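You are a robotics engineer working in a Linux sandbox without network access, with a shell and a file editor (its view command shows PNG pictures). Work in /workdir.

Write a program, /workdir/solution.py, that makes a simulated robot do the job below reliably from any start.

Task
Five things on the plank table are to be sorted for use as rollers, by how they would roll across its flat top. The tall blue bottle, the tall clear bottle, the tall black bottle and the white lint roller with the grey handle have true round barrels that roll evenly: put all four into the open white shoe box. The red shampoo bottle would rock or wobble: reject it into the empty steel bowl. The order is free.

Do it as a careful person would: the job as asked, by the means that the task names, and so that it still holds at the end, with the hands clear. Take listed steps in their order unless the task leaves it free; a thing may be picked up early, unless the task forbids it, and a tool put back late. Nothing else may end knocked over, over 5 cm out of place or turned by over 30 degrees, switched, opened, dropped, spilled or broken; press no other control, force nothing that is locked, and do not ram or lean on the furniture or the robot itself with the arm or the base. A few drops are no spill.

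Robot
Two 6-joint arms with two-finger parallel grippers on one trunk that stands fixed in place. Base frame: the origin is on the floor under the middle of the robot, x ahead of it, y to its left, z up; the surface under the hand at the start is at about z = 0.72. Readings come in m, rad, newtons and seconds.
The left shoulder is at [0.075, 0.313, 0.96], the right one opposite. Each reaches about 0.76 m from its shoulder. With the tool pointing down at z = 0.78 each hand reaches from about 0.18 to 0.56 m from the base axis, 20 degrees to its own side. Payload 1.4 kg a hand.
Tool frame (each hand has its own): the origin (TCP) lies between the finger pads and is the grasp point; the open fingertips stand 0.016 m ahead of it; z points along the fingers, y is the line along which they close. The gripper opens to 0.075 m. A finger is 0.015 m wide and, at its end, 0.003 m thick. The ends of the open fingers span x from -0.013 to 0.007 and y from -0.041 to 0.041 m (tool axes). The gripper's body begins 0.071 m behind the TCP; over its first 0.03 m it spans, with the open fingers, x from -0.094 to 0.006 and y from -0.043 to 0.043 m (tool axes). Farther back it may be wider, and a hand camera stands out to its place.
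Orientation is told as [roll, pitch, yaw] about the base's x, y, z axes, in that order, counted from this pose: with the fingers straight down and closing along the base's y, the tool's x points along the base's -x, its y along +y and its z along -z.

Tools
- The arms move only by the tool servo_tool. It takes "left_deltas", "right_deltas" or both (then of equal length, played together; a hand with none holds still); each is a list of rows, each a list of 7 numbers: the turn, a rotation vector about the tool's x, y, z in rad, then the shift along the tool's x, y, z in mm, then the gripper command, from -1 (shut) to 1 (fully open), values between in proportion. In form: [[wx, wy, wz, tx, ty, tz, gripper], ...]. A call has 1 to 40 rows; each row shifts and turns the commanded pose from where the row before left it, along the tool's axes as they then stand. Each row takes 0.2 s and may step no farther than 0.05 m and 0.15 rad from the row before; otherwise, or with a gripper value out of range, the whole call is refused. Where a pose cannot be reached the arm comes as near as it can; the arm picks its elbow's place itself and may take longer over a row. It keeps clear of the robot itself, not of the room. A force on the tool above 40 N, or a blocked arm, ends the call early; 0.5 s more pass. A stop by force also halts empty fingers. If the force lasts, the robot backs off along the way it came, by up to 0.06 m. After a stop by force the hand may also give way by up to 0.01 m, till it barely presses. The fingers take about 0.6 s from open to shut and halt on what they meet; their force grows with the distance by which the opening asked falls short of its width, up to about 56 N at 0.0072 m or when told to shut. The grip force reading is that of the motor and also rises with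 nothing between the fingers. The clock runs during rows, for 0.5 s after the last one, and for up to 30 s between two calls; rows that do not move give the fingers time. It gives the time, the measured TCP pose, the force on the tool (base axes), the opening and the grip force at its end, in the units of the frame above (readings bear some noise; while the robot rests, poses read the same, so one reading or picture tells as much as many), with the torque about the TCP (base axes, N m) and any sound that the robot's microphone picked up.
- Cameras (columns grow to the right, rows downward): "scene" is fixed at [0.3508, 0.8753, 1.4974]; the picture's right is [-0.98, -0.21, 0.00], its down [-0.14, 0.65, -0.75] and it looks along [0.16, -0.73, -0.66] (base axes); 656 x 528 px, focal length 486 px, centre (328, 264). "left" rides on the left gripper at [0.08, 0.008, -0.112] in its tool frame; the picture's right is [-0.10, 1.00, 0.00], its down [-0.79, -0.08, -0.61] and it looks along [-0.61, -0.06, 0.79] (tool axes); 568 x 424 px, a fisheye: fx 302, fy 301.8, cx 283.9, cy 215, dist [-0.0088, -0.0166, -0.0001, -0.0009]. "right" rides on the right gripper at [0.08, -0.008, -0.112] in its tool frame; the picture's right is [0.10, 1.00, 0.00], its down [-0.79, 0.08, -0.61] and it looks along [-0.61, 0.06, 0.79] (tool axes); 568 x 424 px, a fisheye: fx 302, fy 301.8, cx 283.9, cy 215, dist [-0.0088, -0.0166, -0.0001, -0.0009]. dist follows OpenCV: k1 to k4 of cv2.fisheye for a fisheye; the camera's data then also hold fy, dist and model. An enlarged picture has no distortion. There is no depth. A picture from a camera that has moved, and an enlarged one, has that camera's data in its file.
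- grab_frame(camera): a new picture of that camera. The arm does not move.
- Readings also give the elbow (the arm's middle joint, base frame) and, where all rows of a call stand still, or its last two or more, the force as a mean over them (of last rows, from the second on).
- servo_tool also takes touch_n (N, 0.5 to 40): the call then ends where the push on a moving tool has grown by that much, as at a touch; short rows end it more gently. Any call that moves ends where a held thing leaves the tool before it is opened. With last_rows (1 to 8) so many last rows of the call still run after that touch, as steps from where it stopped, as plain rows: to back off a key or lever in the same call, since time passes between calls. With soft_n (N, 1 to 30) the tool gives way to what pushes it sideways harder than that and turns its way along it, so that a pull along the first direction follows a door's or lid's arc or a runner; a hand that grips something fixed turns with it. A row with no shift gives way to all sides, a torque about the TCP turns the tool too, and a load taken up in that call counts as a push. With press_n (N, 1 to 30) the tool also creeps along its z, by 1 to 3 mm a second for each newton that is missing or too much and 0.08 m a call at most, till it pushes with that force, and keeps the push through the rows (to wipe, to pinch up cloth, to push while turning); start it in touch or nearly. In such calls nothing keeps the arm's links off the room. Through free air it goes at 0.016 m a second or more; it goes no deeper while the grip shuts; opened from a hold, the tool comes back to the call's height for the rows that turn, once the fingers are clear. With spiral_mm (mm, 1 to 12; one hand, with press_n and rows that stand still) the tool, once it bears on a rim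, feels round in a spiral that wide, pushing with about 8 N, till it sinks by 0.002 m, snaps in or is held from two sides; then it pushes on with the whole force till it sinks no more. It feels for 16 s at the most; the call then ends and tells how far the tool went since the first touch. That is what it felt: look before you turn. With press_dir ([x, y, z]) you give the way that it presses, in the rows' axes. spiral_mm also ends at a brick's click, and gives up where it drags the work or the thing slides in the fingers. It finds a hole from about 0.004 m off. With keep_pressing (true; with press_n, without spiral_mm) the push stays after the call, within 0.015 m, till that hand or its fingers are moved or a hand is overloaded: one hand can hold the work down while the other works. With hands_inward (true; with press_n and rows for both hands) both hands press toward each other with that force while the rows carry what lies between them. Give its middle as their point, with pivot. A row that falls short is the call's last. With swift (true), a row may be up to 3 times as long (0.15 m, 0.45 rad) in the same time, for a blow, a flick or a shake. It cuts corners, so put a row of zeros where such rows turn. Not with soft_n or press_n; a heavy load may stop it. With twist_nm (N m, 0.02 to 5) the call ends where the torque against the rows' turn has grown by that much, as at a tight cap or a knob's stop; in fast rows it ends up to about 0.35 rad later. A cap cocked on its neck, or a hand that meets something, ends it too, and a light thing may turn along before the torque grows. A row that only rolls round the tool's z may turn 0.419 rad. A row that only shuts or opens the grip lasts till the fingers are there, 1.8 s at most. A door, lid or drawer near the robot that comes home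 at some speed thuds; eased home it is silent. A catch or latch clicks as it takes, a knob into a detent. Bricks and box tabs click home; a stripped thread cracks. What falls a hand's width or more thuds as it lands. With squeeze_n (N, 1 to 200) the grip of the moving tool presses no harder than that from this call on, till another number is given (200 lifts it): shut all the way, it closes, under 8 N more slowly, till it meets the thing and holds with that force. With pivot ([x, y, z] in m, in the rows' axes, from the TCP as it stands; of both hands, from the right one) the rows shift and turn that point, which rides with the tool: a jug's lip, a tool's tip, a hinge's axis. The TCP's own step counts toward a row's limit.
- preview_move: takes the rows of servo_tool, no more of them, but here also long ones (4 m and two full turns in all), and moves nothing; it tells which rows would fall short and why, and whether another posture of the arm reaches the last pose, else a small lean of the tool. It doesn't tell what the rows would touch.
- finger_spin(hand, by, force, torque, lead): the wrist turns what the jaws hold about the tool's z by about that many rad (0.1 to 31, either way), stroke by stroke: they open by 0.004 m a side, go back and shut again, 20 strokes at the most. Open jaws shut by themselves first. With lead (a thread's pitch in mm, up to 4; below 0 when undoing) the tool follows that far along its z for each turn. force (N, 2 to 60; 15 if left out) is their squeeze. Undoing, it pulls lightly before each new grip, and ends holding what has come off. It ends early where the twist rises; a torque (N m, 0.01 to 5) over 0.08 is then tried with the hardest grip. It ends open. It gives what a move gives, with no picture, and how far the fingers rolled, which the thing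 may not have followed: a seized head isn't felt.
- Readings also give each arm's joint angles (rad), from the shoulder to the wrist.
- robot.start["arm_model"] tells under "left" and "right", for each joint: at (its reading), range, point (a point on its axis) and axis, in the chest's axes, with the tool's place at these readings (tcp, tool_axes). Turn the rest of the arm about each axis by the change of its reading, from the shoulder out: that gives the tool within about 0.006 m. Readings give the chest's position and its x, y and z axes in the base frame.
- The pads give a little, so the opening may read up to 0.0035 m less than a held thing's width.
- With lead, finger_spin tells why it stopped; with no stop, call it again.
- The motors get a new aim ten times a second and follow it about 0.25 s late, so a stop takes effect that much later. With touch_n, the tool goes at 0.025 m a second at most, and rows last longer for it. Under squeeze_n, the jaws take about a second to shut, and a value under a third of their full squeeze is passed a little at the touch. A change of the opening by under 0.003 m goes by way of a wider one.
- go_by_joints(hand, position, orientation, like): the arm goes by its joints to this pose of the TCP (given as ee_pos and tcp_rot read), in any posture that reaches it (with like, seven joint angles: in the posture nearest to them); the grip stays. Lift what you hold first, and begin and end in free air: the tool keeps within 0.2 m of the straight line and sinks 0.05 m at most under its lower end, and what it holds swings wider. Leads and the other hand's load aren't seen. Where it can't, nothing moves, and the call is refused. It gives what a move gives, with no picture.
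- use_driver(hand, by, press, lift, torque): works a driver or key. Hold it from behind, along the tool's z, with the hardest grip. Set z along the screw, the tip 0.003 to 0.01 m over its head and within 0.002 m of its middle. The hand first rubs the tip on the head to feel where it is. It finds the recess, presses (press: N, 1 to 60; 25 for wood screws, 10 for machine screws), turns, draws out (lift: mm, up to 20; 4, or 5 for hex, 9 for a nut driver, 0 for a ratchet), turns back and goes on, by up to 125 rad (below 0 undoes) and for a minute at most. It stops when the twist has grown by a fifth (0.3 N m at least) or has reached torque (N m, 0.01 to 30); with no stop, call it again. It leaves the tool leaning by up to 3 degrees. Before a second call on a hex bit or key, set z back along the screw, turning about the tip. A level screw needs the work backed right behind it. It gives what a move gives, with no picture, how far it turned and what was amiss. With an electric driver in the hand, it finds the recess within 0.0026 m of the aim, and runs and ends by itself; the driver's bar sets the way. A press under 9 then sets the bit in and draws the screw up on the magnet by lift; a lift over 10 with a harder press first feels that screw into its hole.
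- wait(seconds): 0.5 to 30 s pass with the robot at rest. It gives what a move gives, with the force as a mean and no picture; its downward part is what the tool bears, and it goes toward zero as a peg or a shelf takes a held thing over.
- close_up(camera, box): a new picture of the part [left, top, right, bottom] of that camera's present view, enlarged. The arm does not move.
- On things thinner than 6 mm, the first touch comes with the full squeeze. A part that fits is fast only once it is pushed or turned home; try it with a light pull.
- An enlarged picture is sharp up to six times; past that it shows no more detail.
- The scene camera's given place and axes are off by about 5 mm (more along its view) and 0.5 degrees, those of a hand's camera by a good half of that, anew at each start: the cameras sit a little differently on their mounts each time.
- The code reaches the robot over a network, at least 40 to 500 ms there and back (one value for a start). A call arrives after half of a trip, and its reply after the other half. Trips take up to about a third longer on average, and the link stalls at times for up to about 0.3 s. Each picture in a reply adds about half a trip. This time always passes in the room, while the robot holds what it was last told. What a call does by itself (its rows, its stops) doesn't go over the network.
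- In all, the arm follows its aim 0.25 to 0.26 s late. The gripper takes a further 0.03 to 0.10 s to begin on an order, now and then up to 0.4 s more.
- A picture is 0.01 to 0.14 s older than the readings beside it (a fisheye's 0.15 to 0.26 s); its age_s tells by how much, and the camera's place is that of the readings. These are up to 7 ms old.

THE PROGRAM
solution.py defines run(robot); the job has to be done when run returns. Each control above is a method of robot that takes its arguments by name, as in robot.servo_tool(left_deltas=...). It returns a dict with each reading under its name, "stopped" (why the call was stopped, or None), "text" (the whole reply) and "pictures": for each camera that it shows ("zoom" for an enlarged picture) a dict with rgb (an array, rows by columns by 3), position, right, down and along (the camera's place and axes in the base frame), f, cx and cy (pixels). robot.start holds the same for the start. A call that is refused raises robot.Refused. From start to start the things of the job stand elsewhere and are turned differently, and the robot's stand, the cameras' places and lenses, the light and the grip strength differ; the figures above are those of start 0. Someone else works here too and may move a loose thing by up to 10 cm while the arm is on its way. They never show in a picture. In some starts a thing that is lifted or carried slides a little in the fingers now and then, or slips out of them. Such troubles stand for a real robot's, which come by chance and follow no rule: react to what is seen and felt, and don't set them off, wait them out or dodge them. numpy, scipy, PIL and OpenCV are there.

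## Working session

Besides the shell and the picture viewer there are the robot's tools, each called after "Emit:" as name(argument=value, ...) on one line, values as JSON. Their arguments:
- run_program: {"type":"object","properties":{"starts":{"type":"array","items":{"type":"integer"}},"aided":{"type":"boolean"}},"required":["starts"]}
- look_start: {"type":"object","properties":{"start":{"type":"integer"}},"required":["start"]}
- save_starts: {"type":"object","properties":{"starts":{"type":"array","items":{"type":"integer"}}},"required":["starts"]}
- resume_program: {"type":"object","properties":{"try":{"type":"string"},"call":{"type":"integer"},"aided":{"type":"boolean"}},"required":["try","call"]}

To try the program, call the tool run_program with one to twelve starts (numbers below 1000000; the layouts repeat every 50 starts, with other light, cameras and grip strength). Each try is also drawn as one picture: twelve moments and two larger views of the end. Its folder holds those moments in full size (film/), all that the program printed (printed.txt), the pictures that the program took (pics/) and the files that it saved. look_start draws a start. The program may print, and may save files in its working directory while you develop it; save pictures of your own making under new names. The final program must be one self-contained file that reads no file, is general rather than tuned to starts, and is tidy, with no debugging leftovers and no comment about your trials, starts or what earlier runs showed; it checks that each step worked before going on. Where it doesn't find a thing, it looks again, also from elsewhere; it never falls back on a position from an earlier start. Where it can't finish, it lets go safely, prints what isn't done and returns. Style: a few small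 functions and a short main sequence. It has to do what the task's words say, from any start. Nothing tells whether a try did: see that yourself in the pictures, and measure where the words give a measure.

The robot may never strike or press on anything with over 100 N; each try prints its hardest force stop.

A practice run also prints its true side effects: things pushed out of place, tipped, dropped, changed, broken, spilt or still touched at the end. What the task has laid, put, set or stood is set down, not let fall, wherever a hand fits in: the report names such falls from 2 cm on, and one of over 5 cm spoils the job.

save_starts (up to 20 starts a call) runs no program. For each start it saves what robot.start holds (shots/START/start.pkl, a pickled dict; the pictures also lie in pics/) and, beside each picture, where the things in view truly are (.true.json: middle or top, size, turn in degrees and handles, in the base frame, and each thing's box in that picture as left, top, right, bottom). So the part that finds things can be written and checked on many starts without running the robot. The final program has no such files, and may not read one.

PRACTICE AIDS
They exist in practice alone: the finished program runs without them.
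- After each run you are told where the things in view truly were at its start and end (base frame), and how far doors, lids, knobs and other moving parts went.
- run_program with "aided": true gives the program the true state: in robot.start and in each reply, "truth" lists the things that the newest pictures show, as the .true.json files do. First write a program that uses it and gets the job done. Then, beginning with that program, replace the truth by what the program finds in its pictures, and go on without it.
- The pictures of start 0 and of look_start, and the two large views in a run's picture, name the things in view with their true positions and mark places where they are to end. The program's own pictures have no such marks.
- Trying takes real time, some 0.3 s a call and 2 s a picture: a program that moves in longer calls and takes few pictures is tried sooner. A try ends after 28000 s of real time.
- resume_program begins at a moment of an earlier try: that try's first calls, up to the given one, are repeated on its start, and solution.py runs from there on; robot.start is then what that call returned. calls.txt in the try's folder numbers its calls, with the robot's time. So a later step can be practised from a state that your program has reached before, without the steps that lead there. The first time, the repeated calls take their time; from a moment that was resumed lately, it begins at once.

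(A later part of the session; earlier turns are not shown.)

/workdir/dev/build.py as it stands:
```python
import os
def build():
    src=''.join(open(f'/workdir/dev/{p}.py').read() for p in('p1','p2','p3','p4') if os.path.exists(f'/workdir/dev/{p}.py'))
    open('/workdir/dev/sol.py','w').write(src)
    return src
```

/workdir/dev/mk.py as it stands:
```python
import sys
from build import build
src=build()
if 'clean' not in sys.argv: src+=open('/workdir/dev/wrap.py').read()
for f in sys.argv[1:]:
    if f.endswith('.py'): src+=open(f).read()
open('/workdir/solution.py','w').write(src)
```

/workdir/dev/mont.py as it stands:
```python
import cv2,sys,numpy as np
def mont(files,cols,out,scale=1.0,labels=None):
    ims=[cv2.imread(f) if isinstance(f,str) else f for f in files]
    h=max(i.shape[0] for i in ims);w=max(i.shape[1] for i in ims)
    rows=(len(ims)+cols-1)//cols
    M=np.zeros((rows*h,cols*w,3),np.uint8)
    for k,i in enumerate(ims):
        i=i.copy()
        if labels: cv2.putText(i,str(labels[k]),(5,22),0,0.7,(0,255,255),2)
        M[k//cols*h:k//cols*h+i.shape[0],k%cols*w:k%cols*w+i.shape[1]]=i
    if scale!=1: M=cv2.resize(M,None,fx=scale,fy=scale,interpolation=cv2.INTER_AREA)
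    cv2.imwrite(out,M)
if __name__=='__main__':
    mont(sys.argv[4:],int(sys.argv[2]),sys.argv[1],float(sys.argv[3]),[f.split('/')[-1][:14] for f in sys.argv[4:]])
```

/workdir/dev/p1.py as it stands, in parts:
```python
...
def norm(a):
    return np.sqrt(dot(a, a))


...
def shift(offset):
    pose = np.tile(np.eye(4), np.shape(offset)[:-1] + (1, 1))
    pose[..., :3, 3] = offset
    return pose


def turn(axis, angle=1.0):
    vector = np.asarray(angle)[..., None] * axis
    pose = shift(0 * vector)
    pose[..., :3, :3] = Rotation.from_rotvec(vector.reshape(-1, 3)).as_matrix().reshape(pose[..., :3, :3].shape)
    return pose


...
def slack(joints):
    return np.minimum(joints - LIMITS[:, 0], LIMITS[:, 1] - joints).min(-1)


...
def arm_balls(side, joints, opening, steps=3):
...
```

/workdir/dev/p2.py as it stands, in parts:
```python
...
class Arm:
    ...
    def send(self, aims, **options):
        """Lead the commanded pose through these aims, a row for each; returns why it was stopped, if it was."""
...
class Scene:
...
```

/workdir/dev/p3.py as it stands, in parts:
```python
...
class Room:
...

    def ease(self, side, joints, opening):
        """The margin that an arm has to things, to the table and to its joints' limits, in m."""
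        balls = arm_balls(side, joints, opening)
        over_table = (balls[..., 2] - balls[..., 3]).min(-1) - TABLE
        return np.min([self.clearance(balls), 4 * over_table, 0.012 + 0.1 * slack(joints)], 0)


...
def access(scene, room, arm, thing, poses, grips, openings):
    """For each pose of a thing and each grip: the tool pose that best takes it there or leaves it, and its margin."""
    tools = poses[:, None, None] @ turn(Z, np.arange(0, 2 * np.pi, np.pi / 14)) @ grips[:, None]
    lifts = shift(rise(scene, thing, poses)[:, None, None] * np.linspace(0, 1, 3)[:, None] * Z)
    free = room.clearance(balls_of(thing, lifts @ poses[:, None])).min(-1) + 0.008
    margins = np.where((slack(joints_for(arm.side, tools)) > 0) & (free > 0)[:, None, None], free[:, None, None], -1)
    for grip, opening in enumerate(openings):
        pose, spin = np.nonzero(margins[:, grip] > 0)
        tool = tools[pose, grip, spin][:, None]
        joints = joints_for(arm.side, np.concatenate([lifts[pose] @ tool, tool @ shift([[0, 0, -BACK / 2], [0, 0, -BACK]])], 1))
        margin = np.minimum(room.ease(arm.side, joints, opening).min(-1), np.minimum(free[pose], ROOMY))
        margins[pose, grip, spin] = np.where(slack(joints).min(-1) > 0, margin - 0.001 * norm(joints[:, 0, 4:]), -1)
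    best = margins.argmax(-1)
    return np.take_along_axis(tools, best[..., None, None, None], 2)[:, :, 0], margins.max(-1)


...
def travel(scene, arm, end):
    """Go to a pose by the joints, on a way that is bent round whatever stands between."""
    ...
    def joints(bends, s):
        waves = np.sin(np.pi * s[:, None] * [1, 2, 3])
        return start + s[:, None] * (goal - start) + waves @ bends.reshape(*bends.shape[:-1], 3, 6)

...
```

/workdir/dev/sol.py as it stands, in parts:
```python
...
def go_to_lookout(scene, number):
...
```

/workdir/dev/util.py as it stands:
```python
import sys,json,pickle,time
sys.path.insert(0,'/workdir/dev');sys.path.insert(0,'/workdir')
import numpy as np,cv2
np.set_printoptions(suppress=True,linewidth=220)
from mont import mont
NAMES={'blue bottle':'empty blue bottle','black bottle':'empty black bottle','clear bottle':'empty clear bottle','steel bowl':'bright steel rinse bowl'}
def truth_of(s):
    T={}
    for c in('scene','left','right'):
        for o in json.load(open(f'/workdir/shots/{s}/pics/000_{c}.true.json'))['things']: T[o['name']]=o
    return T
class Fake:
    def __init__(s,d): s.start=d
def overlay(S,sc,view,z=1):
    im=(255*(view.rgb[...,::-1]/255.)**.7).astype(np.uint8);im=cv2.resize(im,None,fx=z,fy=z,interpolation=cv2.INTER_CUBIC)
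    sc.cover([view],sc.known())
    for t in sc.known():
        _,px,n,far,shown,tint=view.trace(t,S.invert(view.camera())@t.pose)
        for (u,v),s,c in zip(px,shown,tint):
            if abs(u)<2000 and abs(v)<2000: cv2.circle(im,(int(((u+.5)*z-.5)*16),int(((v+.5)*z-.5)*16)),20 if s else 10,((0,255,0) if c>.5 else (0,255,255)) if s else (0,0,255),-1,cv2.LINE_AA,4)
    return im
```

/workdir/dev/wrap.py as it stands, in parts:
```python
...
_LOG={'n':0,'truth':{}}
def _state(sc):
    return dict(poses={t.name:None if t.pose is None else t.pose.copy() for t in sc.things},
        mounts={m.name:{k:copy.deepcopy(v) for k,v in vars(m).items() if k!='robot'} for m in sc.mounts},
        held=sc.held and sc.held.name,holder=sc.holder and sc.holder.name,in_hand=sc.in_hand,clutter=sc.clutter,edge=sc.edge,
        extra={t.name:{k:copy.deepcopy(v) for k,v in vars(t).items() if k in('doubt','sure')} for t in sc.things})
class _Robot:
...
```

View /workdir/runs/007_start2/film.png

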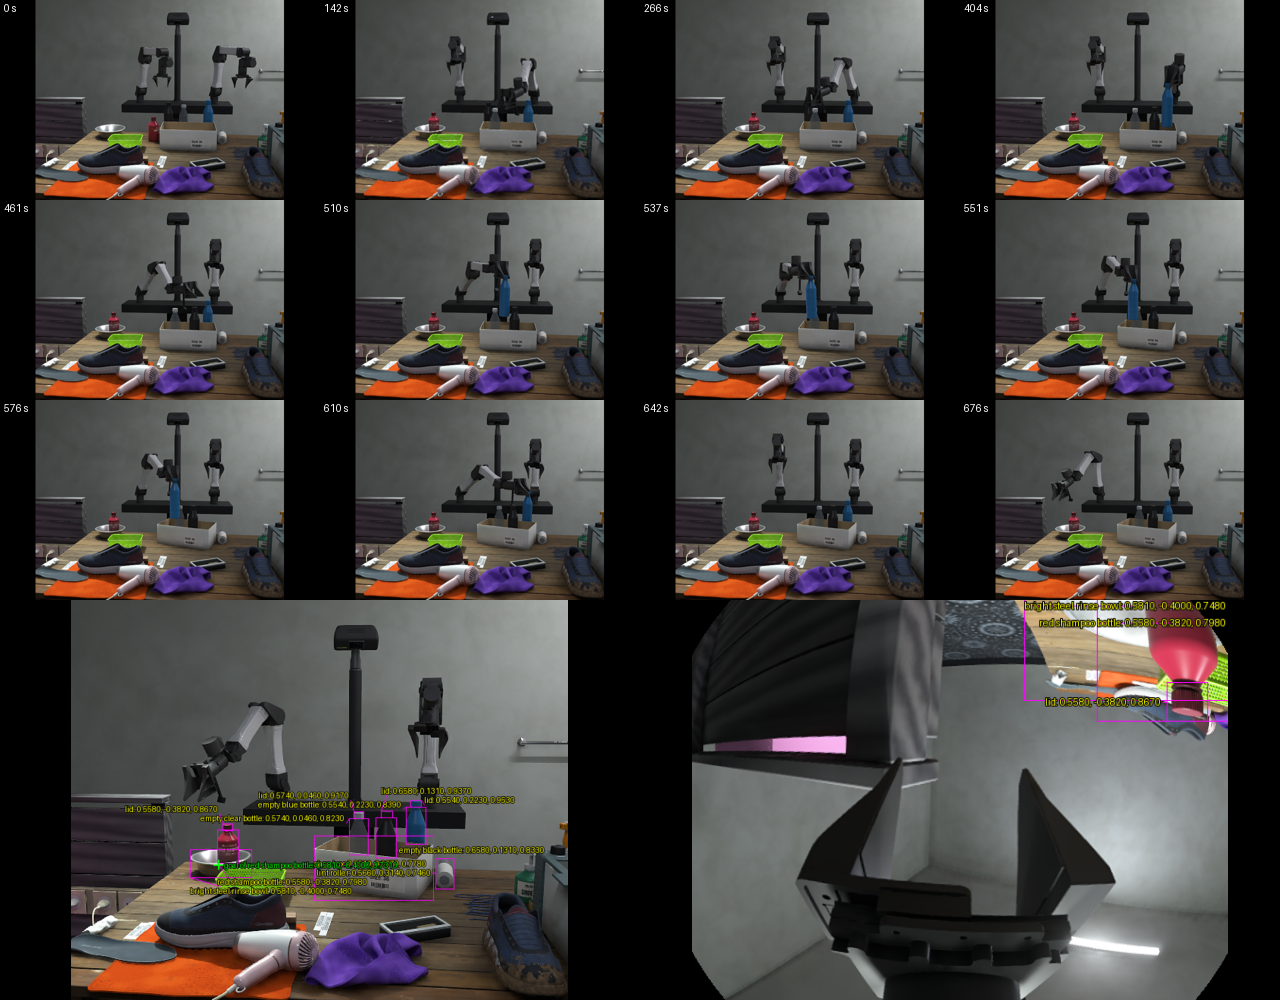

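```bash
cd /workdir/dev; grep -v " L[0-9]" ../runs/007_start2/dev.txt | tail -22 | cut -c1-130; python3 - <<'EOF'
s=open('p3.py').read()
s=s.replace('''    def ease(self, side, joints, opening):''','''    def ease(self, arm, joints, opening):''')
s=s.replace("balls = arm_balls(side, joints, opening)","balls = arm_balls(arm.side, joints, opening)")
s=s.replace("0.012 + 0.1 * slack(joints)]","0.15 * slack(joints - arm.error[:6])]")
s=s.replace("room.ease(arm.side,","room.ease(arm,")
s=s.replace("np.where(slack(joints).min(-1) > 0, margin - 0.001 * norm(joints[:, 0, 4:]), -1)","margin - 0.001 * norm(joints[:, 0, 4:])")
open('p3.py','w').write(s)
EOF
cat > e1.py <<'EOF'


def run(robot):
    robot=_LOG['robot']=_Robot(robot)
    sc=Scene(robot);data=[];T={}
    for n in range(3):
        go_to_lookout(sc,n)
        pics={m.name:robot.grab_frame(camera=m.name)['pictures'][m.name] for m in sc.mounts}
        data.append(dict(before=_state(sc),pics=pics,truth=dict(_LOG['truth'])))
    pickle.dump((robot.start,data),open('survey.pkl','wb'))
    go_to_lookout(sc,0)
    arm=sc.arms[0];log=[]
    def rec(tag): log.append((tag,arm.aim.copy(),arm.reading.copy(),_LOG['calls'][-1][6],_LOG['calls'][-1][7]))
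    P=shift([.66,.12,1.13])@turn(Z,-.3)@turn(Y,np.pi-1.15)
    travel(sc,arm,P);rec('arrive')
    for k in range(2): arm.send(arm.aim[None]);rec('still')
    def ramp_to(d,n,**kw): arm.send(shift(np.linspace(0,1,n+1)[1:,None]*np.array(d))@arm.aim,**kw)
    for n in (1,4):
        for d in ([0,0,-.008],[0,0,-.008],[0,0,.008],[0,0,.008],[.006,0,0],[-.006,0,0],[0,.006,0]):
            ramp_to(d,n);rec('%d %s'%(n,d))
    for k in range(3): ramp_to([0,0,-.03],6);rec('down30')
    for k in range(2): ramp_to([0,0,-.01],3);rec('down10')
    ramp_to([0,0,.11],6);rec('up')
    ramp_to([0,0,-.1],25,touch_n=20);rec('touch20')
    pickle.dump(log,open('dyn.pkl','wb'))
EOF
python3 mk.py e1.py
```

```text
400.9 REACH left hand out of reach, approached as far as the arm can: row 1 (row 1: the arm is stretched; short by 0.004 m and 0.0
415.1 SETBACK the blue bottle doesn't come down
420.6 REACH left hand out of reach, approached as far as the arm can: row 13 (row 13: the arm is stretched; short by 0.012 m and 0
426.3 SETBACK the left hand doesn't get where it should
444.3 RELEASE blue bottle at [556. 234. 722.] goal [552. 235. 720.] w 0.0304
451.6 MOVE blue bottle right merit 6 h 0.227 gamma -5 
499.4 SETBACK the blue bottle doesn't come down
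523.2 SETBACK the blue bottle doesn't come down
526.8 REACH right hand out of reach, approached as far as the arm can: row 4 (row 4: the arm is stretched; short by 0.01 m and 0.0
547.0 SETBACK the blue bottle doesn't come down
575.6 SETBACK the blue bottle doesn't come down
606.7 SETBACK the blue bottle doesn't come down
632.0 SETBACK the blue bottle doesn't come down
632.9 RELEASE blue bottle at [556. 232. 769.] goal [561. 236. 751.] w 0.0296
642.4 REACH right hand out of reach, approached as far as the arm can: row 30 (row 30: joint 4 at its end (1 is at the shoulder); 
642.4 MOVE clear bottle right merit 23 h 0.187 gamma 25 
653.8 STOP stopped in row 5 (right hand): the force on the tool passed its limit at 40 N (the readings are from after the stop); t
653.8 SETBACK stopped in row 5 (right hand): the force on the tool passed its limit at 40 N (the readings are from after the stop)
661.1 MOVE clear bottle right merit 23 h 0.187 gamma 25 
673.4 STOP stopped in row 5 (right hand): the force on the tool passed its limit at 40 N (the readings are from after the stop); t
673.4 SETBACK stopped in row 5 (right hand): the force on the tool passed its limit at 40 N (the readings are from after the stop)
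675.9 END real 1014s cpu 188s
```

Emit:
run_program(starts=[1,11,15,16,19,21,22,23,24,25], aided=true)

```text
start 1: the program ran to its end; ended at 77 s after 41 calls; force stops 0; side effects: none; picture: runs/008_start1/film.png
truly, at the start (base frame, m): lint roller middle [0.542, 0.348, 0.746], turned 56.0 degrees; shoe box middle [0.692, 0.038, 0.778], turned 91.0 degrees; empty black bottle middle [0.501, -0.078, 0.829], turned 7.0 degrees; empty clear bottle middle [0.537, 0.041, 0.819], turned -172.0 degrees; empty blue bottle middle [0.493, 0.135, 0.839], turned -118.0 degrees; red shampoo bottle middle [0.535, -0.162, 0.794], turned 83.0 degrees; bright steel rinse bowl middle [0.554, -0.357, 0.748], turned 162.0 degrees; lid middle [0.501, -0.078, 0.933], turned 7.0 degrees; lid middle [0.535, -0.162, 0.863], turned 83.0 degrees; lid middle [0.537, 0.041, 0.913], turned -172.0 degrees; lid middle [0.493, 0.135, 0.953], turned -118.0 degrees
truly, at the end (base frame, m): lint roller middle [0.542, 0.348, 0.746], turned 56.0 degrees; shoe box middle [0.692, 0.038, 0.778], turned 91.0 degrees; empty black bottle middle [0.501, -0.078, 0.829], turned 7.0 degrees; empty clear bottle middle [0.537, 0.041, 0.819], turned -172.0 degrees; empty blue bottle middle [0.493, 0.135, 0.839], turned -118.0 degrees; red shampoo bottle middle [0.535, -0.162, 0.794], turned 83.0 degrees; bright steel rinse bowl middle [0.554, -0.357, 0.748], turned 162.0 degrees; lid middle [0.493, 0.135, 0.953], turned -118.0 degrees; lid middle [0.537, 0.041, 0.913], turned -172.0 degrees; lid middle [0.501, -0.078, 0.933], turned 7.0 degrees; lid middle [0.535, -0.162, 0.863], turned 83.0 degrees; shoelace middle [0.772, 0.344, 0.722]; soap pump middle [0.765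, 0.475, 0.854], slid to -0.0 (shut 0.0, open 0.013); shoelace middle [0.87, 0.352, 0.722]; soap jar middle [0.755, 0.475, 0.771], turned 90.0 degrees
truly, parts that move: soap pump slides from 0 (shut) to 13 (open) mm: -0 at the start, -0 to -0 on the way, -0 at the end

start 11: the program ran to its end; ended at 63 s after 41 calls; force stops 0; side effects: none; picture: runs/008_start11/film.png
truly, at the start (base frame, m): lint roller middle [0.552, 0.335, 0.746], turned -163.0 degrees; shoe box middle [0.662, 0.105, 0.778], turned 90.0 degrees; empty black bottle middle [0.5, -0.007, 0.829], turned 158.0 degrees; empty clear bottle middle [0.52, 0.08, 0.819], turned 90.0 degrees; empty blue bottle middle [0.481, 0.189, 0.839], turned 177.0 degrees; red shampoo bottle middle [0.449, -0.101, 0.794], turned -15.0 degrees; bright steel rinse bowl middle [0.518, -0.396, 0.748], turned -139.0 degrees; lid middle [0.449, -0.101, 0.863], turned -15.0 degrees; lid middle [0.5, -0.007, 0.933], turned 158.0 degrees; lid middle [0.481, 0.189, 0.953], turned 177.0 degrees; green basket middle [0.752, -0.244, 0.751], turned 93.0 degrees; lid middle [0.52, 0.08, 0.913], turned 90.0 degrees
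truly, at the end (base frame, m): lint roller middle [0.552, 0.335, 0.746], turned -163.0 degrees; shoe box middle [0.662, 0.105, 0.778], turned 90.0 degrees; empty black bottle middle [0.5, -0.007, 0.829], turned 158.0 degrees; empty clear bottle middle [0.52, 0.08, 0.819], turned 90.0 degrees; empty blue bottle middle [0.481, 0.189, 0.839], turned 177.0 degrees; red shampoo bottle middle [0.449, -0.101, 0.794], turned -15.0 degrees; bright steel rinse bowl middle [0.518, -0.396, 0.748], turned -139.0 degrees; lid middle [0.52, 0.08, 0.913], turned 90.0 degrees; lid middle [0.481, 0.189, 0.953], turned 177.0 degrees; lid middle [0.5, -0.007, 0.933], turned 158.0 degrees; lid middle [0.449, -0.101, 0.863], turned -15.0 degrees; shoelace middle [0.722, 0.394, 0.722]; shoelace middle [0.82, 0.401, 0.722]; glass case lid middle [0.989, 0.2, 0.745], turned to -0.0 degrees (shut 0.0, open 105.0); soap pump middle [0.715, 0.525, 0.854], slid to -0.0 (shut 0.0, open 0.013); suede eraser middle [0.972, 0.231, 0.731], turned 121.0 degrees
truly, parts that move: soap pump slides from 0 (shut) to 13 (open) mm: -0 at the start, -0 to -0 on the way, -0 at the end; stain remover spray trigger turns from 0 (shut) to 20 (open) degrees: -0 at the start, -0 to -0 on the way, -0 at the end; glass case lid turns from 0 (shut) to 105 (open) degrees: -0 at the start, -0 to -0 on the way, -0 at the end

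start 15: the program ran to its end; ended at 67 s after 41 calls; force stops 0; side effects: none; picture: runs/008_start15/film.png
truly, at the start (base frame, m): lint roller middle [0.528, 0.327, 0.746], turned 136.0 degrees; shoe box middle [0.662, 0.055, 0.778], turned 90.0 degrees; empty black bottle middle [0.496, -0.065, 0.829], turned -176.0 degrees; empty clear bottle middle [0.458, 0.06, 0.819], turned 96.0 degrees; empty blue bottle middle [0.507, 0.145, 0.839], turned -74.0 degrees; red shampoo bottle middle [0.566, -0.158, 0.794], turned 178.0 degrees; bright steel rinse bowl middle [0.535, -0.428, 0.748], turned 128.0 degrees; lid middle [0.496, -0.065, 0.933], turned -176.0 degrees; lid middle [0.458, 0.06, 0.913], turned 96.0 degrees; lid middle [0.566, -0.158, 0.863], turned 178.0 degrees; lid middle [0.507, 0.145, 0.953], turned -74.0 degrees
truly, at the end (base frame, m): lint roller middle [0.528, 0.327, 0.746], turned 136.0 degrees; shoe box middle [0.662, 0.055, 0.778], turned 90.0 degrees; empty black bottle middle [0.496, -0.065, 0.829], turned -176.0 degrees; empty clear bottle middle [0.458, 0.06, 0.819], turned 96.0 degrees; empty blue bottle middle [0.507, 0.145, 0.839], turned -74.0 degrees; red shampoo bottle middle [0.566, -0.158, 0.794], turned 178.0 degrees; bright steel rinse bowl middle [0.535, -0.428, 0.748], turned 128.0 degrees; lid middle [0.507, 0.145, 0.953], turned -74.0 degrees; lid middle [0.458, 0.06, 0.913], turned 96.0 degrees; lid middle [0.496, -0.065, 0.933], turned -176.0 degrees; lid middle [0.566, -0.158, 0.863], turned 178.0 degrees; shoelace middle [0.722, 0.344, 0.722]; soap pump middle [0.715, 0.475, 0.854], slid to -0.0 (shut 0.0, open 0.013); shoelace middle [0.82, 0.351, 0.722]; suede eraser middle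 [0.972, 0.181, 0.731], turned 121.0 degrees; glass case lid middle [0.989, 0.15, 0.745], turned to -0.0 degrees (shut 0.0, open 105.0)
truly, parts that move: soap pump slides from 0 (shut) to 13 (open) mm: -0 at the start, -0 to -0 on the way, -0 at the end; stain remover spray trigger turns from 0 (shut) to 20 (open) degrees: -0 at the start, -0 to -0 on the way, -0 at the end; drying time dial turns from -60 (shut) to 60 (open) degrees: -60 at the start, -60 to -60 on the way, -60 at the end; glass case lid turns from 0 (shut) to 105 (open) degrees: -0 at the start, -0 to -0 on the way, -0 at the end

start 16: the program ran to its end; ended at 63 s after 41 calls; force stops 0; side effects: none; picture: runs/008_start16/film.png
truly, at the start (base frame, m): lint roller middle [0.462, 0.344, 0.746], turned -61.0 degrees; shoe box middle [0.612, 0.055, 0.778], turned 90.0 degrees; empty black bottle middle [0.455, -0.159, 0.829], turned 4.0 degrees; empty clear bottle middle [0.413, 0.024, 0.819], turned 113.0 degrees; empty blue bottle middle [0.426, 0.178, 0.839], turned 128.0 degrees; red shampoo bottle middle [0.445, -0.247, 0.794], turned 164.0 degrees; bright steel rinse bowl middle [0.502, -0.438, 0.748], turned 73.0 degrees; lid middle [0.426, 0.178, 0.953], turned 128.0 degrees; lid middle [0.455, -0.159, 0.933], turned 4.0 degrees; lid middle [0.413, 0.024, 0.913], turned 113.0 degrees; lid middle [0.445, -0.247, 0.863], turned 164.0 degrees; soap pump middle [0.665, 0.475, 0.854], slid to -0.0 (shut 0.0, open 0.013)
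truly, at the end (base frame, m): lint roller middle [0.462, 0.344, 0.746], turned -61.0 degrees; shoe box middle [0.612, 0.055, 0.778], turned 90.0 degrees; empty black bottle middle [0.455, -0.159, 0.829], turned 4.0 degrees; empty clear bottle middle [0.413, 0.024, 0.819], turned 113.0 degrees; empty blue bottle middle [0.426, 0.178, 0.839], turned 128.0 degrees; red shampoo bottle middle [0.445, -0.247, 0.794], turned 164.0 degrees; bright steel rinse bowl middle [0.502, -0.438, 0.748], turned 73.0 degrees; lid middle [0.426, 0.178, 0.953], turned 128.0 degrees; lid middle [0.455, -0.159, 0.933], turned 4.0 degrees; lid middle [0.445, -0.247, 0.863], turned 164.0 degrees; lid middle [0.413, 0.024, 0.913], turned 113.0 degrees; shoelace middle [0.672, 0.344, 0.722]; soap pump middle [0.665, 0.475, 0.854], slid to -0.0 (shut 0.0, open 0.013); shoelace middle [0.77, 0.351, 0.722]; glass case lid middle [0.939, 0.15, 0.745], turned to -0.0 degrees (shut 0.0, open 105.0); suede eraser middle [0.922, 0.181, 0.731], turned 121.0 degrees
truly, parts that move: soap pump slides from 0 (shut) to 13 (open) mm: -0 at the start, -0 to -0 on the way, -0 at the end; stain remover spray trigger turns from 0 (shut) to 20 (open) degrees: -0 at the start, -0 to -0 on the way, -0 at the end; drying time dial turns from -60 (shut) to 60 (open) degrees: -60 at the start, -60 to -60 on the way, -60 at the end; glass case lid turns from 0 (shut) to 105 (open) degrees: -0 at the start, -0 to -0 on the way, -0 at the end

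start 19: the program ran to its end; ended at 67 s after 41 calls; force stops 0; side effects: none; picture: runs/008_start19/film.png
truly, at the start (base frame, m): lint roller middle [0.532, 0.36, 0.746], turned -68.0 degrees; shoe box middle [0.662, 0.055, 0.778], turned 90.0 degrees; empty black bottle middle [0.444, -0.061, 0.829], turned -9.0 degrees; empty clear bottle middle [0.465, 0.035, 0.819], turned -166.0 degrees; empty blue bottle middle [0.478, 0.149, 0.839], turned 39.0 degrees; red shampoo bottle middle [0.508, -0.15, 0.794], turned 102.0 degrees; bright steel rinse bowl middle [0.498, -0.364, 0.748], turned 76.0 degrees; lid middle [0.444, -0.061, 0.933], turned -9.0 degrees; lid middle [0.465, 0.035, 0.913], turned -166.0 degrees; lid middle [0.508, -0.15, 0.863], turned 102.0 degrees; lid middle [0.478, 0.149, 0.953], turned 39.0 degrees
truly, at the end (base frame, m): lint roller middle [0.532, 0.36, 0.746], turned -68.0 degrees; shoe box middle [0.662, 0.055, 0.778], turned 90.0 degrees; empty black bottle middle [0.444, -0.061, 0.829], turned -9.0 degrees; empty clear bottle middle [0.465, 0.035, 0.819], turned -166.0 degrees; empty blue bottle middle [0.478, 0.149, 0.839], turned 39.0 degrees; red shampoo bottle middle [0.508, -0.15, 0.794], turned 102.0 degrees; bright steel rinse bowl middle [0.498, -0.364, 0.748], turned 76.0 degrees; lid middle [0.478, 0.149, 0.953], turned 39.0 degrees; lid middle [0.465, 0.035, 0.913], turned -166.0 degrees; lid middle [0.444, -0.061, 0.933], turned -9.0 degrees; lid middle [0.508, -0.15, 0.863], turned 102.0 degrees; shoelace middle [0.722, 0.344, 0.722]; soap pump middle [0.715, 0.475, 0.854], slid to -0.0 (shut 0.0, open 0.013); shoelace middle [0.82, 0.351, 0.722]; suede eraser middle [0.972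, 0.181, 0.731], turned 121.0 degrees; glass case lid middle [0.989, 0.15, 0.745], turned to -0.0 degrees (shut 0.0, open 105.0)
truly, parts that move: soap pump slides from 0 (shut) to 13 (open) mm: -0 at the start, -0 to -0 on the way, -0 at the end; stain remover spray trigger turns from 0 (shut) to 20 (open) degrees: -0 at the start, -0 to -0 on the way, -0 at the end; glass case lid turns from 0 (shut) to 105 (open) degrees: -0 at the start, -0 to -0 on the way, -0 at the end

start 21: the program ran to its end; ended at 66 s after 41 calls; force stops 0; side effects: none; picture: runs/008_start21/film.png
truly, at the start (base frame, m): lint roller middle [0.549, 0.375, 0.746], turned -18.0 degrees; shoe box middle [0.662, 0.105, 0.778], turned 90.0 degrees; empty black bottle middle [0.465, -0.016, 0.829], turned 166.0 degrees; empty clear bottle middle [0.456, 0.072, 0.819], turned -74.0 degrees; empty blue bottle middle [0.486, 0.204, 0.839], turned 87.0 degrees; red shampoo bottle middle [0.528, -0.147, 0.794], turned 156.0 degrees; bright steel rinse bowl middle [0.547, -0.407, 0.748], turned -82.0 degrees; lid middle [0.465, -0.016, 0.933], turned 165.0 degrees; lid middle [0.456, 0.072, 0.913], turned -74.0 degrees; lid middle [0.528, -0.147, 0.863], turned 156.0 degrees; lid middle [0.486, 0.204, 0.953], turned 87.0 degrees
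truly, at the end (base frame, m): lint roller middle [0.549, 0.375, 0.746], turned -18.0 degrees; shoe box middle [0.662, 0.105, 0.778], turned 90.0 degrees; empty black bottle middle [0.465, -0.016, 0.829], turned 166.0 degrees; empty clear bottle middle [0.456, 0.072, 0.819], turned -74.0 degrees; empty blue bottle middle [0.486, 0.204, 0.839], turned 87.0 degrees; red shampoo bottle middle [0.528, -0.147, 0.794], turned 156.0 degrees; bright steel rinse bowl middle [0.547, -0.407, 0.748], turned -82.0 degrees; lid middle [0.486, 0.204, 0.953], turned 87.0 degrees; lid middle [0.456, 0.072, 0.913], turned -74.0 degrees; lid middle [0.465, -0.016, 0.933], turned 165.0 degrees; lid middle [0.528, -0.147, 0.863], turned 156.0 degrees; shoelace middle [0.722, 0.394, 0.722]; soap pump middle [0.715, 0.525, 0.854], slid to -0.0 (shut 0.0, open 0.013); shoelace middle [0.82, 0.401, 0.722]; glass case lid middle [0.989, 0.2, 0.745], turned to -0.0 degrees (shut 0.0, open 105.0); suede eraser middle [0.972, 0.231, 0.731], turned 121.0 degrees
truly, parts that move: soap pump slides from 0 (shut) to 13 (open) mm: -0 at the start, -0 to -0 on the way, -0 at the end; glass case lid turns from 0 (shut) to 105 (open) degrees: -0 at the start, -0 to -0 on the way, -0 at the end

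start 22: the program ran to its end; ended at 72 s after 41 calls; force stops 0; side effects: none; picture: runs/008_start22/film.png
truly, at the start (base frame, m): lint roller middle [0.498, 0.386, 0.746], turned 97.0 degrees; shoe box middle [0.612, 0.105, 0.778], turned 90.0 degrees; empty black bottle middle [0.423, -0.026, 0.829], turned 63.0 degrees; empty clear bottle middle [0.446, 0.08, 0.819], turned -27.0 degrees; empty blue bottle middle [0.446, 0.188, 0.839], turned -103.0 degrees; red shampoo bottle middle [0.451, -0.139, 0.794], turned -180.0 degrees; bright steel rinse bowl middle [0.501, -0.408, 0.748], turned 105.0 degrees; lid middle [0.451, -0.139, 0.863], turned -180.0 degrees; lid middle [0.423, -0.026, 0.933], turned 63.0 degrees; green basket middle [0.702, -0.244, 0.751], turned 93.0 degrees; clothes peg jaw middle [0.705, -0.277, 0.729], turned to -0.0 degrees (shut 0.0, open 15.0); lid middle [0.446, 0.188, 0.953], turned -103.0 degrees; clothes peg jaw middle [0.708, -0.304, 0.729], turned to -0.0 degrees (shut 0.0, open 15.0); clothes peg jaw middle [0.705, -0.222, 0.729], turned to -0.0 degrees (shut 0.0, open 15.0); clothes peg middle [0.701, -0.216, 0.729], turned -175.0 degrees; clothes peg jaw middle [0.708, -0.196, 0.729], turned to -0.0 degrees (shut 0.0, open 15.0)
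truly, at the end (base frame, m): lint roller middle [0.498, 0.386, 0.746], turned 97.0 degrees; shoe box middle [0.612, 0.105, 0.778], turned 90.0 degrees; empty black bottle middle [0.423, -0.026, 0.829], turned 63.0 degrees; empty clear bottle middle [0.446, 0.08, 0.819], turned -27.0 degrees; empty blue bottle middle [0.446, 0.188, 0.839], turned -103.0 degrees; red shampoo bottle middle [0.451, -0.139, 0.794], turned -180.0 degrees; bright steel rinse bowl middle [0.501, -0.408, 0.748], turned 105.0 degrees; lid middle [0.446, 0.188, 0.953], turned -103.0 degrees; lid middle [0.446, 0.08, 0.913], turned -27.0 degrees; lid middle [0.423, -0.026, 0.933], turned 63.0 degrees; lid middle [0.451, -0.139, 0.863], turned -180.0 degrees; shoelace middle [0.672, 0.394, 0.722]; glass case lid middle [0.939, 0.2, 0.745], turned to -0.0 degrees (shut 0.0, open 105.0); suede eraser middle [0.922, 0.231, 0.731], turned 121.0 degrees; glass-lidded case middle [0.938, 0.2, 0.731], turned 117.0 degrees; shoelace middle [0.77, 0.401, 0.722]
truly, parts that move: clothes peg jaw turns from 0 (shut) to 15 (open) degrees: -0 at the start, -0 to -0 on the way, -0 at the end; clothes peg jaw turns from 0 (shut) to 15 (open) degrees: -0 at the start, -0 to -0 on the way, -0 at the end; clothes peg jaw turns from 0 (shut) to 15 (open) degrees: -0 at the start, -0 to -0 on the way, -0 at the end; clothes peg jaw turns from 0 (shut) to 15 (open) degrees: -0 at the start, -0 to -0 on the way, -0 at the end; soap pump slides from 0 (shut) to 13 (open) mm: -0 at the start, -0 to -0 on the way, -0 at the end; stain remover spray trigger turns from 0 (shut) to 20 (open) degrees: -0 at the start, -0 to -0 on the way, -0 at the end; glass case lid turns from 0 (shut) to 105 (open) degrees: -0 at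 the start, -0 to -0 on the way, -0 at the end

start 23: the program ran to its end; ended at 71 s after 41 calls; force stops 0; side effects: none; picture: runs/008_start23/film.png
truly, at the start (base frame, m): lint roller middle [0.556, 0.379, 0.746], turned -15.0 degrees; shoe box middle [0.712, 0.155, 0.778], turned 90.0 degrees; empty black bottle middle [0.528, 0.031, 0.829], turned 71.0 degrees; empty clear bottle middle [0.551, 0.121, 0.819], turned -5.0 degrees; empty blue bottle middle [0.498, 0.252, 0.839], turned -114.0 degrees; red shampoo bottle middle [0.544, -0.074, 0.794], turned 124.0 degrees; bright steel rinse bowl middle [0.556, -0.267, 0.748], turned -120.0 degrees; lid middle [0.528, 0.031, 0.933], turned 71.0 degrees; lid middle [0.544, -0.074, 0.863], turned 124.0 degrees; lid middle [0.498, 0.252, 0.953], turned -114.0 degrees; lid middle [0.551, 0.121, 0.913], turned -5.0 degrees
truly, at the end (base frame, m): lint roller middle [0.556, 0.379, 0.746], turned -15.0 degrees; shoe box middle [0.712, 0.155, 0.778], turned 90.0 degrees; empty black bottle middle [0.528, 0.031, 0.829], turned 71.0 degrees; empty clear bottle middle [0.551, 0.121, 0.819], turned -5.0 degrees; empty blue bottle middle [0.498, 0.252, 0.839], turned -114.0 degrees; red shampoo bottle middle [0.544, -0.074, 0.794], turned 124.0 degrees; bright steel rinse bowl middle [0.556, -0.267, 0.748], turned -120.0 degrees; lid middle [0.551, 0.121, 0.913], turned -5.0 degrees; lid middle [0.528, 0.031, 0.933], turned 71.0 degrees; lid middle [0.498, 0.252, 0.953], turned -114.0 degrees; lid middle [0.544, -0.074, 0.863], turned 124.0 degrees; clothes peg jaw middle [0.808, -0.146, 0.729], turned to -0.0 degrees (shut 0.0, open 15.0); clothes peg jaw middle [0.805, -0.172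, 0.729], turned to -0.0 degrees (shut 0.0, open 15.0); shoelace middle [0.772, 0.444, 0.722]; green basket middle [0.802, -0.194, 0.751], turned 93.0 degrees
truly, parts that move: clothes peg jaw turns from 0 (shut) to 15 (open) degrees: -0 at the start, -0 to -0 on the way, -0 at the end; clothes peg jaw turns from 0 (shut) to 15 (open) degrees: -0 at the start, -0 to -0 on the way, -0 at the end

start 24: the program ran to its end; ended at 68 s after 41 calls; force stops 0; side effects: none; picture: runs/008_start24/film.png
truly, at the start (base frame, m): lint roller middle [0.561, 0.351, 0.746], turned -154.0 degrees; shoe box middle [0.662, 0.105, 0.778], turned 90.0 degrees; empty black bottle middle [0.513, -0.027, 0.829], turned -101.0 degrees; empty clear bottle middle [0.494, 0.075, 0.819], turned 130.0 degrees; empty blue bottle middle [0.457, 0.17, 0.839], turned -77.0 degrees; red shampoo bottle middle [0.478, -0.138, 0.794], turned -103.0 degrees; bright steel rinse bowl middle [0.514, -0.367, 0.748], turned -102.0 degrees; lid middle [0.478, -0.138, 0.863], turned -103.0 degrees; lid middle [0.513, -0.027, 0.933], turned -101.0 degrees; lid middle [0.494, 0.075, 0.913], turned 130.0 degrees; lid middle [0.457, 0.17, 0.953], turned -77.0 degrees
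truly, at the end (base frame, m): lint roller middle [0.561, 0.351, 0.746], turned -154.0 degrees; shoe box middle [0.662, 0.105, 0.778], turned 90.0 degrees; empty black bottle middle [0.513, -0.027, 0.829], turned -101.0 degrees; empty clear bottle middle [0.494, 0.075, 0.819], turned 130.0 degrees; empty blue bottle middle [0.457, 0.17, 0.839], turned -77.0 degrees; red shampoo bottle middle [0.478, -0.138, 0.794], turned -103.0 degrees; bright steel rinse bowl middle [0.514, -0.367, 0.748], turned -102.0 degrees; lid middle [0.494, 0.075, 0.913], turned 130.0 degrees; lid middle [0.457, 0.17, 0.953], turned -77.0 degrees; lid middle [0.513, -0.027, 0.933], turned -101.0 degrees; lid middle [0.478, -0.138, 0.863], turned -103.0 degrees; shoelace middle [0.722, 0.394, 0.722]; soap pump middle [0.715, 0.525, 0.854], slid to -0.0 (shut 0.0, open 0.013); shoelace middle [0.82, 0.401, 0.722]; glass case lid middle [0.989, 0.2, 0.745], turned to -0.0 degrees (shut 0.0, open 105.0); suede eraser middle [0.972, 0.231, 0.731], turned 121.0 degrees
truly, parts that move: soap pump slides from 0 (shut) to 13 (open) mm: -0 at the start, -0 to -0 on the way, -0 at the end; glass case lid turns from 0 (shut) to 105 (open) degrees: -0 at the start, -0 to -0 on the way, -0 at the end

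start 25: the program ran to its end; ended at 67 s after 41 calls; force stops 0; side effects: none; picture: runs/008_start25/film.png
truly, at the start (base frame, m): lint roller middle [0.599, 0.345, 0.746], turned 9.0 degrees; shoe box middle [0.712, 0.055, 0.778], turned 90.0 degrees; empty black bottle middle [0.555, -0.062, 0.829], turned -6.0 degrees; empty clear bottle middle [0.546, 0.018, 0.819], turned 174.0 degrees; empty blue bottle middle [0.523, 0.126, 0.839], turned -7.0 degrees; red shampoo bottle middle [0.539, -0.167, 0.794], turned -138.0 degrees; bright steel rinse bowl middle [0.554, -0.41, 0.748], turned -90.0 degrees; lid middle [0.555, -0.062, 0.933], turned -7.0 degrees; lid middle [0.539, -0.167, 0.863], turned -138.0 degrees; lid middle [0.546, 0.018, 0.913], turned 174.0 degrees; lid middle [0.523, 0.126, 0.953], turned -7.0 degrees
truly, at the end (base frame, m): lint roller middle [0.599, 0.345, 0.746], turned 9.0 degrees; shoe box middle [0.712, 0.055, 0.778], turned 90.0 degrees; empty black bottle middle [0.555, -0.062, 0.829], turned -6.0 degrees; empty clear bottle middle [0.546, 0.018, 0.819], turned 174.0 degrees; empty blue bottle middle [0.523, 0.126, 0.839], turned -7.0 degrees; red shampoo bottle middle [0.539, -0.167, 0.794], turned -138.0 degrees; bright steel rinse bowl middle [0.554, -0.41, 0.748], turned -90.0 degrees; lid middle [0.523, 0.126, 0.953], turned -7.0 degrees; lid middle [0.546, 0.018, 0.913], turned 174.0 degrees; lid middle [0.555, -0.062, 0.933], turned -7.0 degrees; lid middle [0.539, -0.167, 0.863], turned -138.0 degrees; shoelace middle [0.772, 0.344, 0.722]; soap pump middle [0.765, 0.475, 0.854], slid to -0.0 (shut 0.0, open 0.013)
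truly, parts that move: soap pump slides from 0 (shut) to 13 (open) mm: -0 at the start, -0 to -0 on the way, -0 at the end
```

```bash
cd /workdir/dev; cat > t11.py <<'EOF'
from util import *
import glob
D=[pickle.load(open(f,'rb')) for f in sorted(glob.glob('/workdir/runs/008*/dyn.pkl'))]
for k in range(len(D[0])):
    e=np.array([(d[k][2]-d[k][1])[:3,3] for d in D])*1000
    mv=np.array([(d[k][2]-d[k-1][2])[:3,3] for d in D])*1000
    print('%-18s'%D[0][k][0],'lag',e.mean(0).round(1),'sd',e.std(0).round(1),'moved',mv.mean(0).round(1),'sd',mv.std(0).round(1))
print([(d[-1][4] or '')[11:17] for d in D])
EOF
python3 t11.py
```

```text
arrive             lag [-4.2  0.8 -2.9] sd [5.4 1.2 4.6] moved [  1.   -8.7 111.6] sd [2.8 1.1 2.7]
still              lag [-4.2  0.7 -2.9] sd [5.4 1.2 4.7] moved [ 0. -0.  0.] sd [0.  0.  0.2]
still              lag [-4.2  0.6 -2.9] sd [5.4 1.2 4.6] moved [ 0.  -0.1  0. ] sd [0.  0.  0.1]
1 [0, 0, -0.008]   lag [ -0.   -0.4 -15.3] sd [2.3 1.5 6.6] moved [  2.5  -1.1 -23.8] sd [1.4 0.5 4.4]
1 [0, 0, -0.008]   lag [  0.   -0.6 -12.1] sd [1.9 1.4 5.4] moved [ 0.  -0.2 -4.7] sd [1.  0.2 3. ]
1 [0, 0, 0.008]    lag [-1.4 -0.3 -3.2] sd [1.8 1.4 6. ] moved [-1.4  0.3 16.8] sd [0.6 0.2 2.5]
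1 [0, 0, 0.008]    lag [-2.1 -0.1  2.8] sd [1.6 1.3 6.3] moved [-0.7  0.2 14. ] sd [0.7 0.3 2.4]
1 [0.006, 0, 0]    lag [-2.1 -1.1 -1.9] sd [1.5 1.2 6.8] moved [ 6.  -1.  -4.7] sd [0.4 0.4 3.4]
1 [-0.006, 0, 0]   lag [  0.5  -0.8 -13.4] sd [1.7 1.3 6.4] moved [ -3.4   0.3 -11.5] sd [1.2 0.7 7.1]
1 [0, 0.006, 0]    lag [ -0.8  -3.8 -11.8] sd [1.5 1.1 6.1] moved [-1.3  3.   1.6] sd [0.6 0.6 3. ]
4 [0, 0, -0.008]   lag [ -0.5  -3.3 -12.2] sd [1.7 1.  6.1] moved [ 0.2  0.4 -8.4] sd [0.5 0.5 1.1]
4 [0, 0, -0.008]   lag [ -0.4  -3.3 -12.7] sd [1.6 1.  6.1] moved [ 0.1  0.  -8.5] sd [0.6 0.4 2.1]
4 [0, 0, 0.008]    lag [-1.6 -2.7 -3. ] sd [1.5 0.8 5.2] moved [-1.2  0.6 17.6] sd [0.7 0.5 4.7]
4 [0, 0, 0.008]    lag [-2.5 -2.2  0.4] sd [1.8 0.8 6.8] moved [-0.9  0.5 11.5] sd [0.7 0.3 2.6]
4 [0.006, 0, 0]    lag [-2.9 -2.7  2.3] sd [1.9 1.  5.8] moved [ 5.6 -0.5  1.9] sd [0.7 0.4 3.3]
4 [-0.006, 0, 0]   lag [  0.2  -2.6 -13.8] sd [1.7 1.1 5.3] moved [ -2.9   0.2 -16.1] sd [0.6 0.4 2.7]
4 [0, 0.006, 0]    lag [ -0.2  -3.8 -13.5] sd [1.7 0.8 6.2] moved [-0.4  4.8  0.3] sd [0.6 0.7 1.6]
down30             lag [ -1.   -3.5 -13.6] sd [2.3 1.3 5.7] moved [ -0.8   0.3 -30.1] sd [0.9 0.6 1.2]
down30             lag [ -1.7  -3.3 -12.8] sd [2.6 1.  6. ] moved [ -0.7   0.2 -29.2] sd [0.8 0.4 0.6]
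down30             lag [ -2.8  -3.2 -12.1] sd [3.  0.9 5.7] moved [ -1.2   0.2 -29.2] sd [0.8 0.3 1.4]
down10             lag [ -3.1  -3.1 -10.6] sd [3.  1.1 5.3] moved [-0.3  0.1 -8.6] sd [0.3 0.3 1.3]
down10             lag [-3.2 -3.1 -8. ] sd [3.4 1.1 5.9] moved [-0.2 -0.  -7.3] sd [0.5 0.4 1.9]
up                 lag [-3.5 -2.   0.8] sd [1.9 1.2 5.7] moved [ -0.2   1.  118.8] sd [2.1 0.8 2.8]
touch20            lag [ -3.6  -2.5 -11.2] sd [3.  1.1 5.9] moved [  -0.1   -0.4 -112. ] sd [2.3 0.7 2.1]
['', '', '', '', '', '', '', '', '', '']
```

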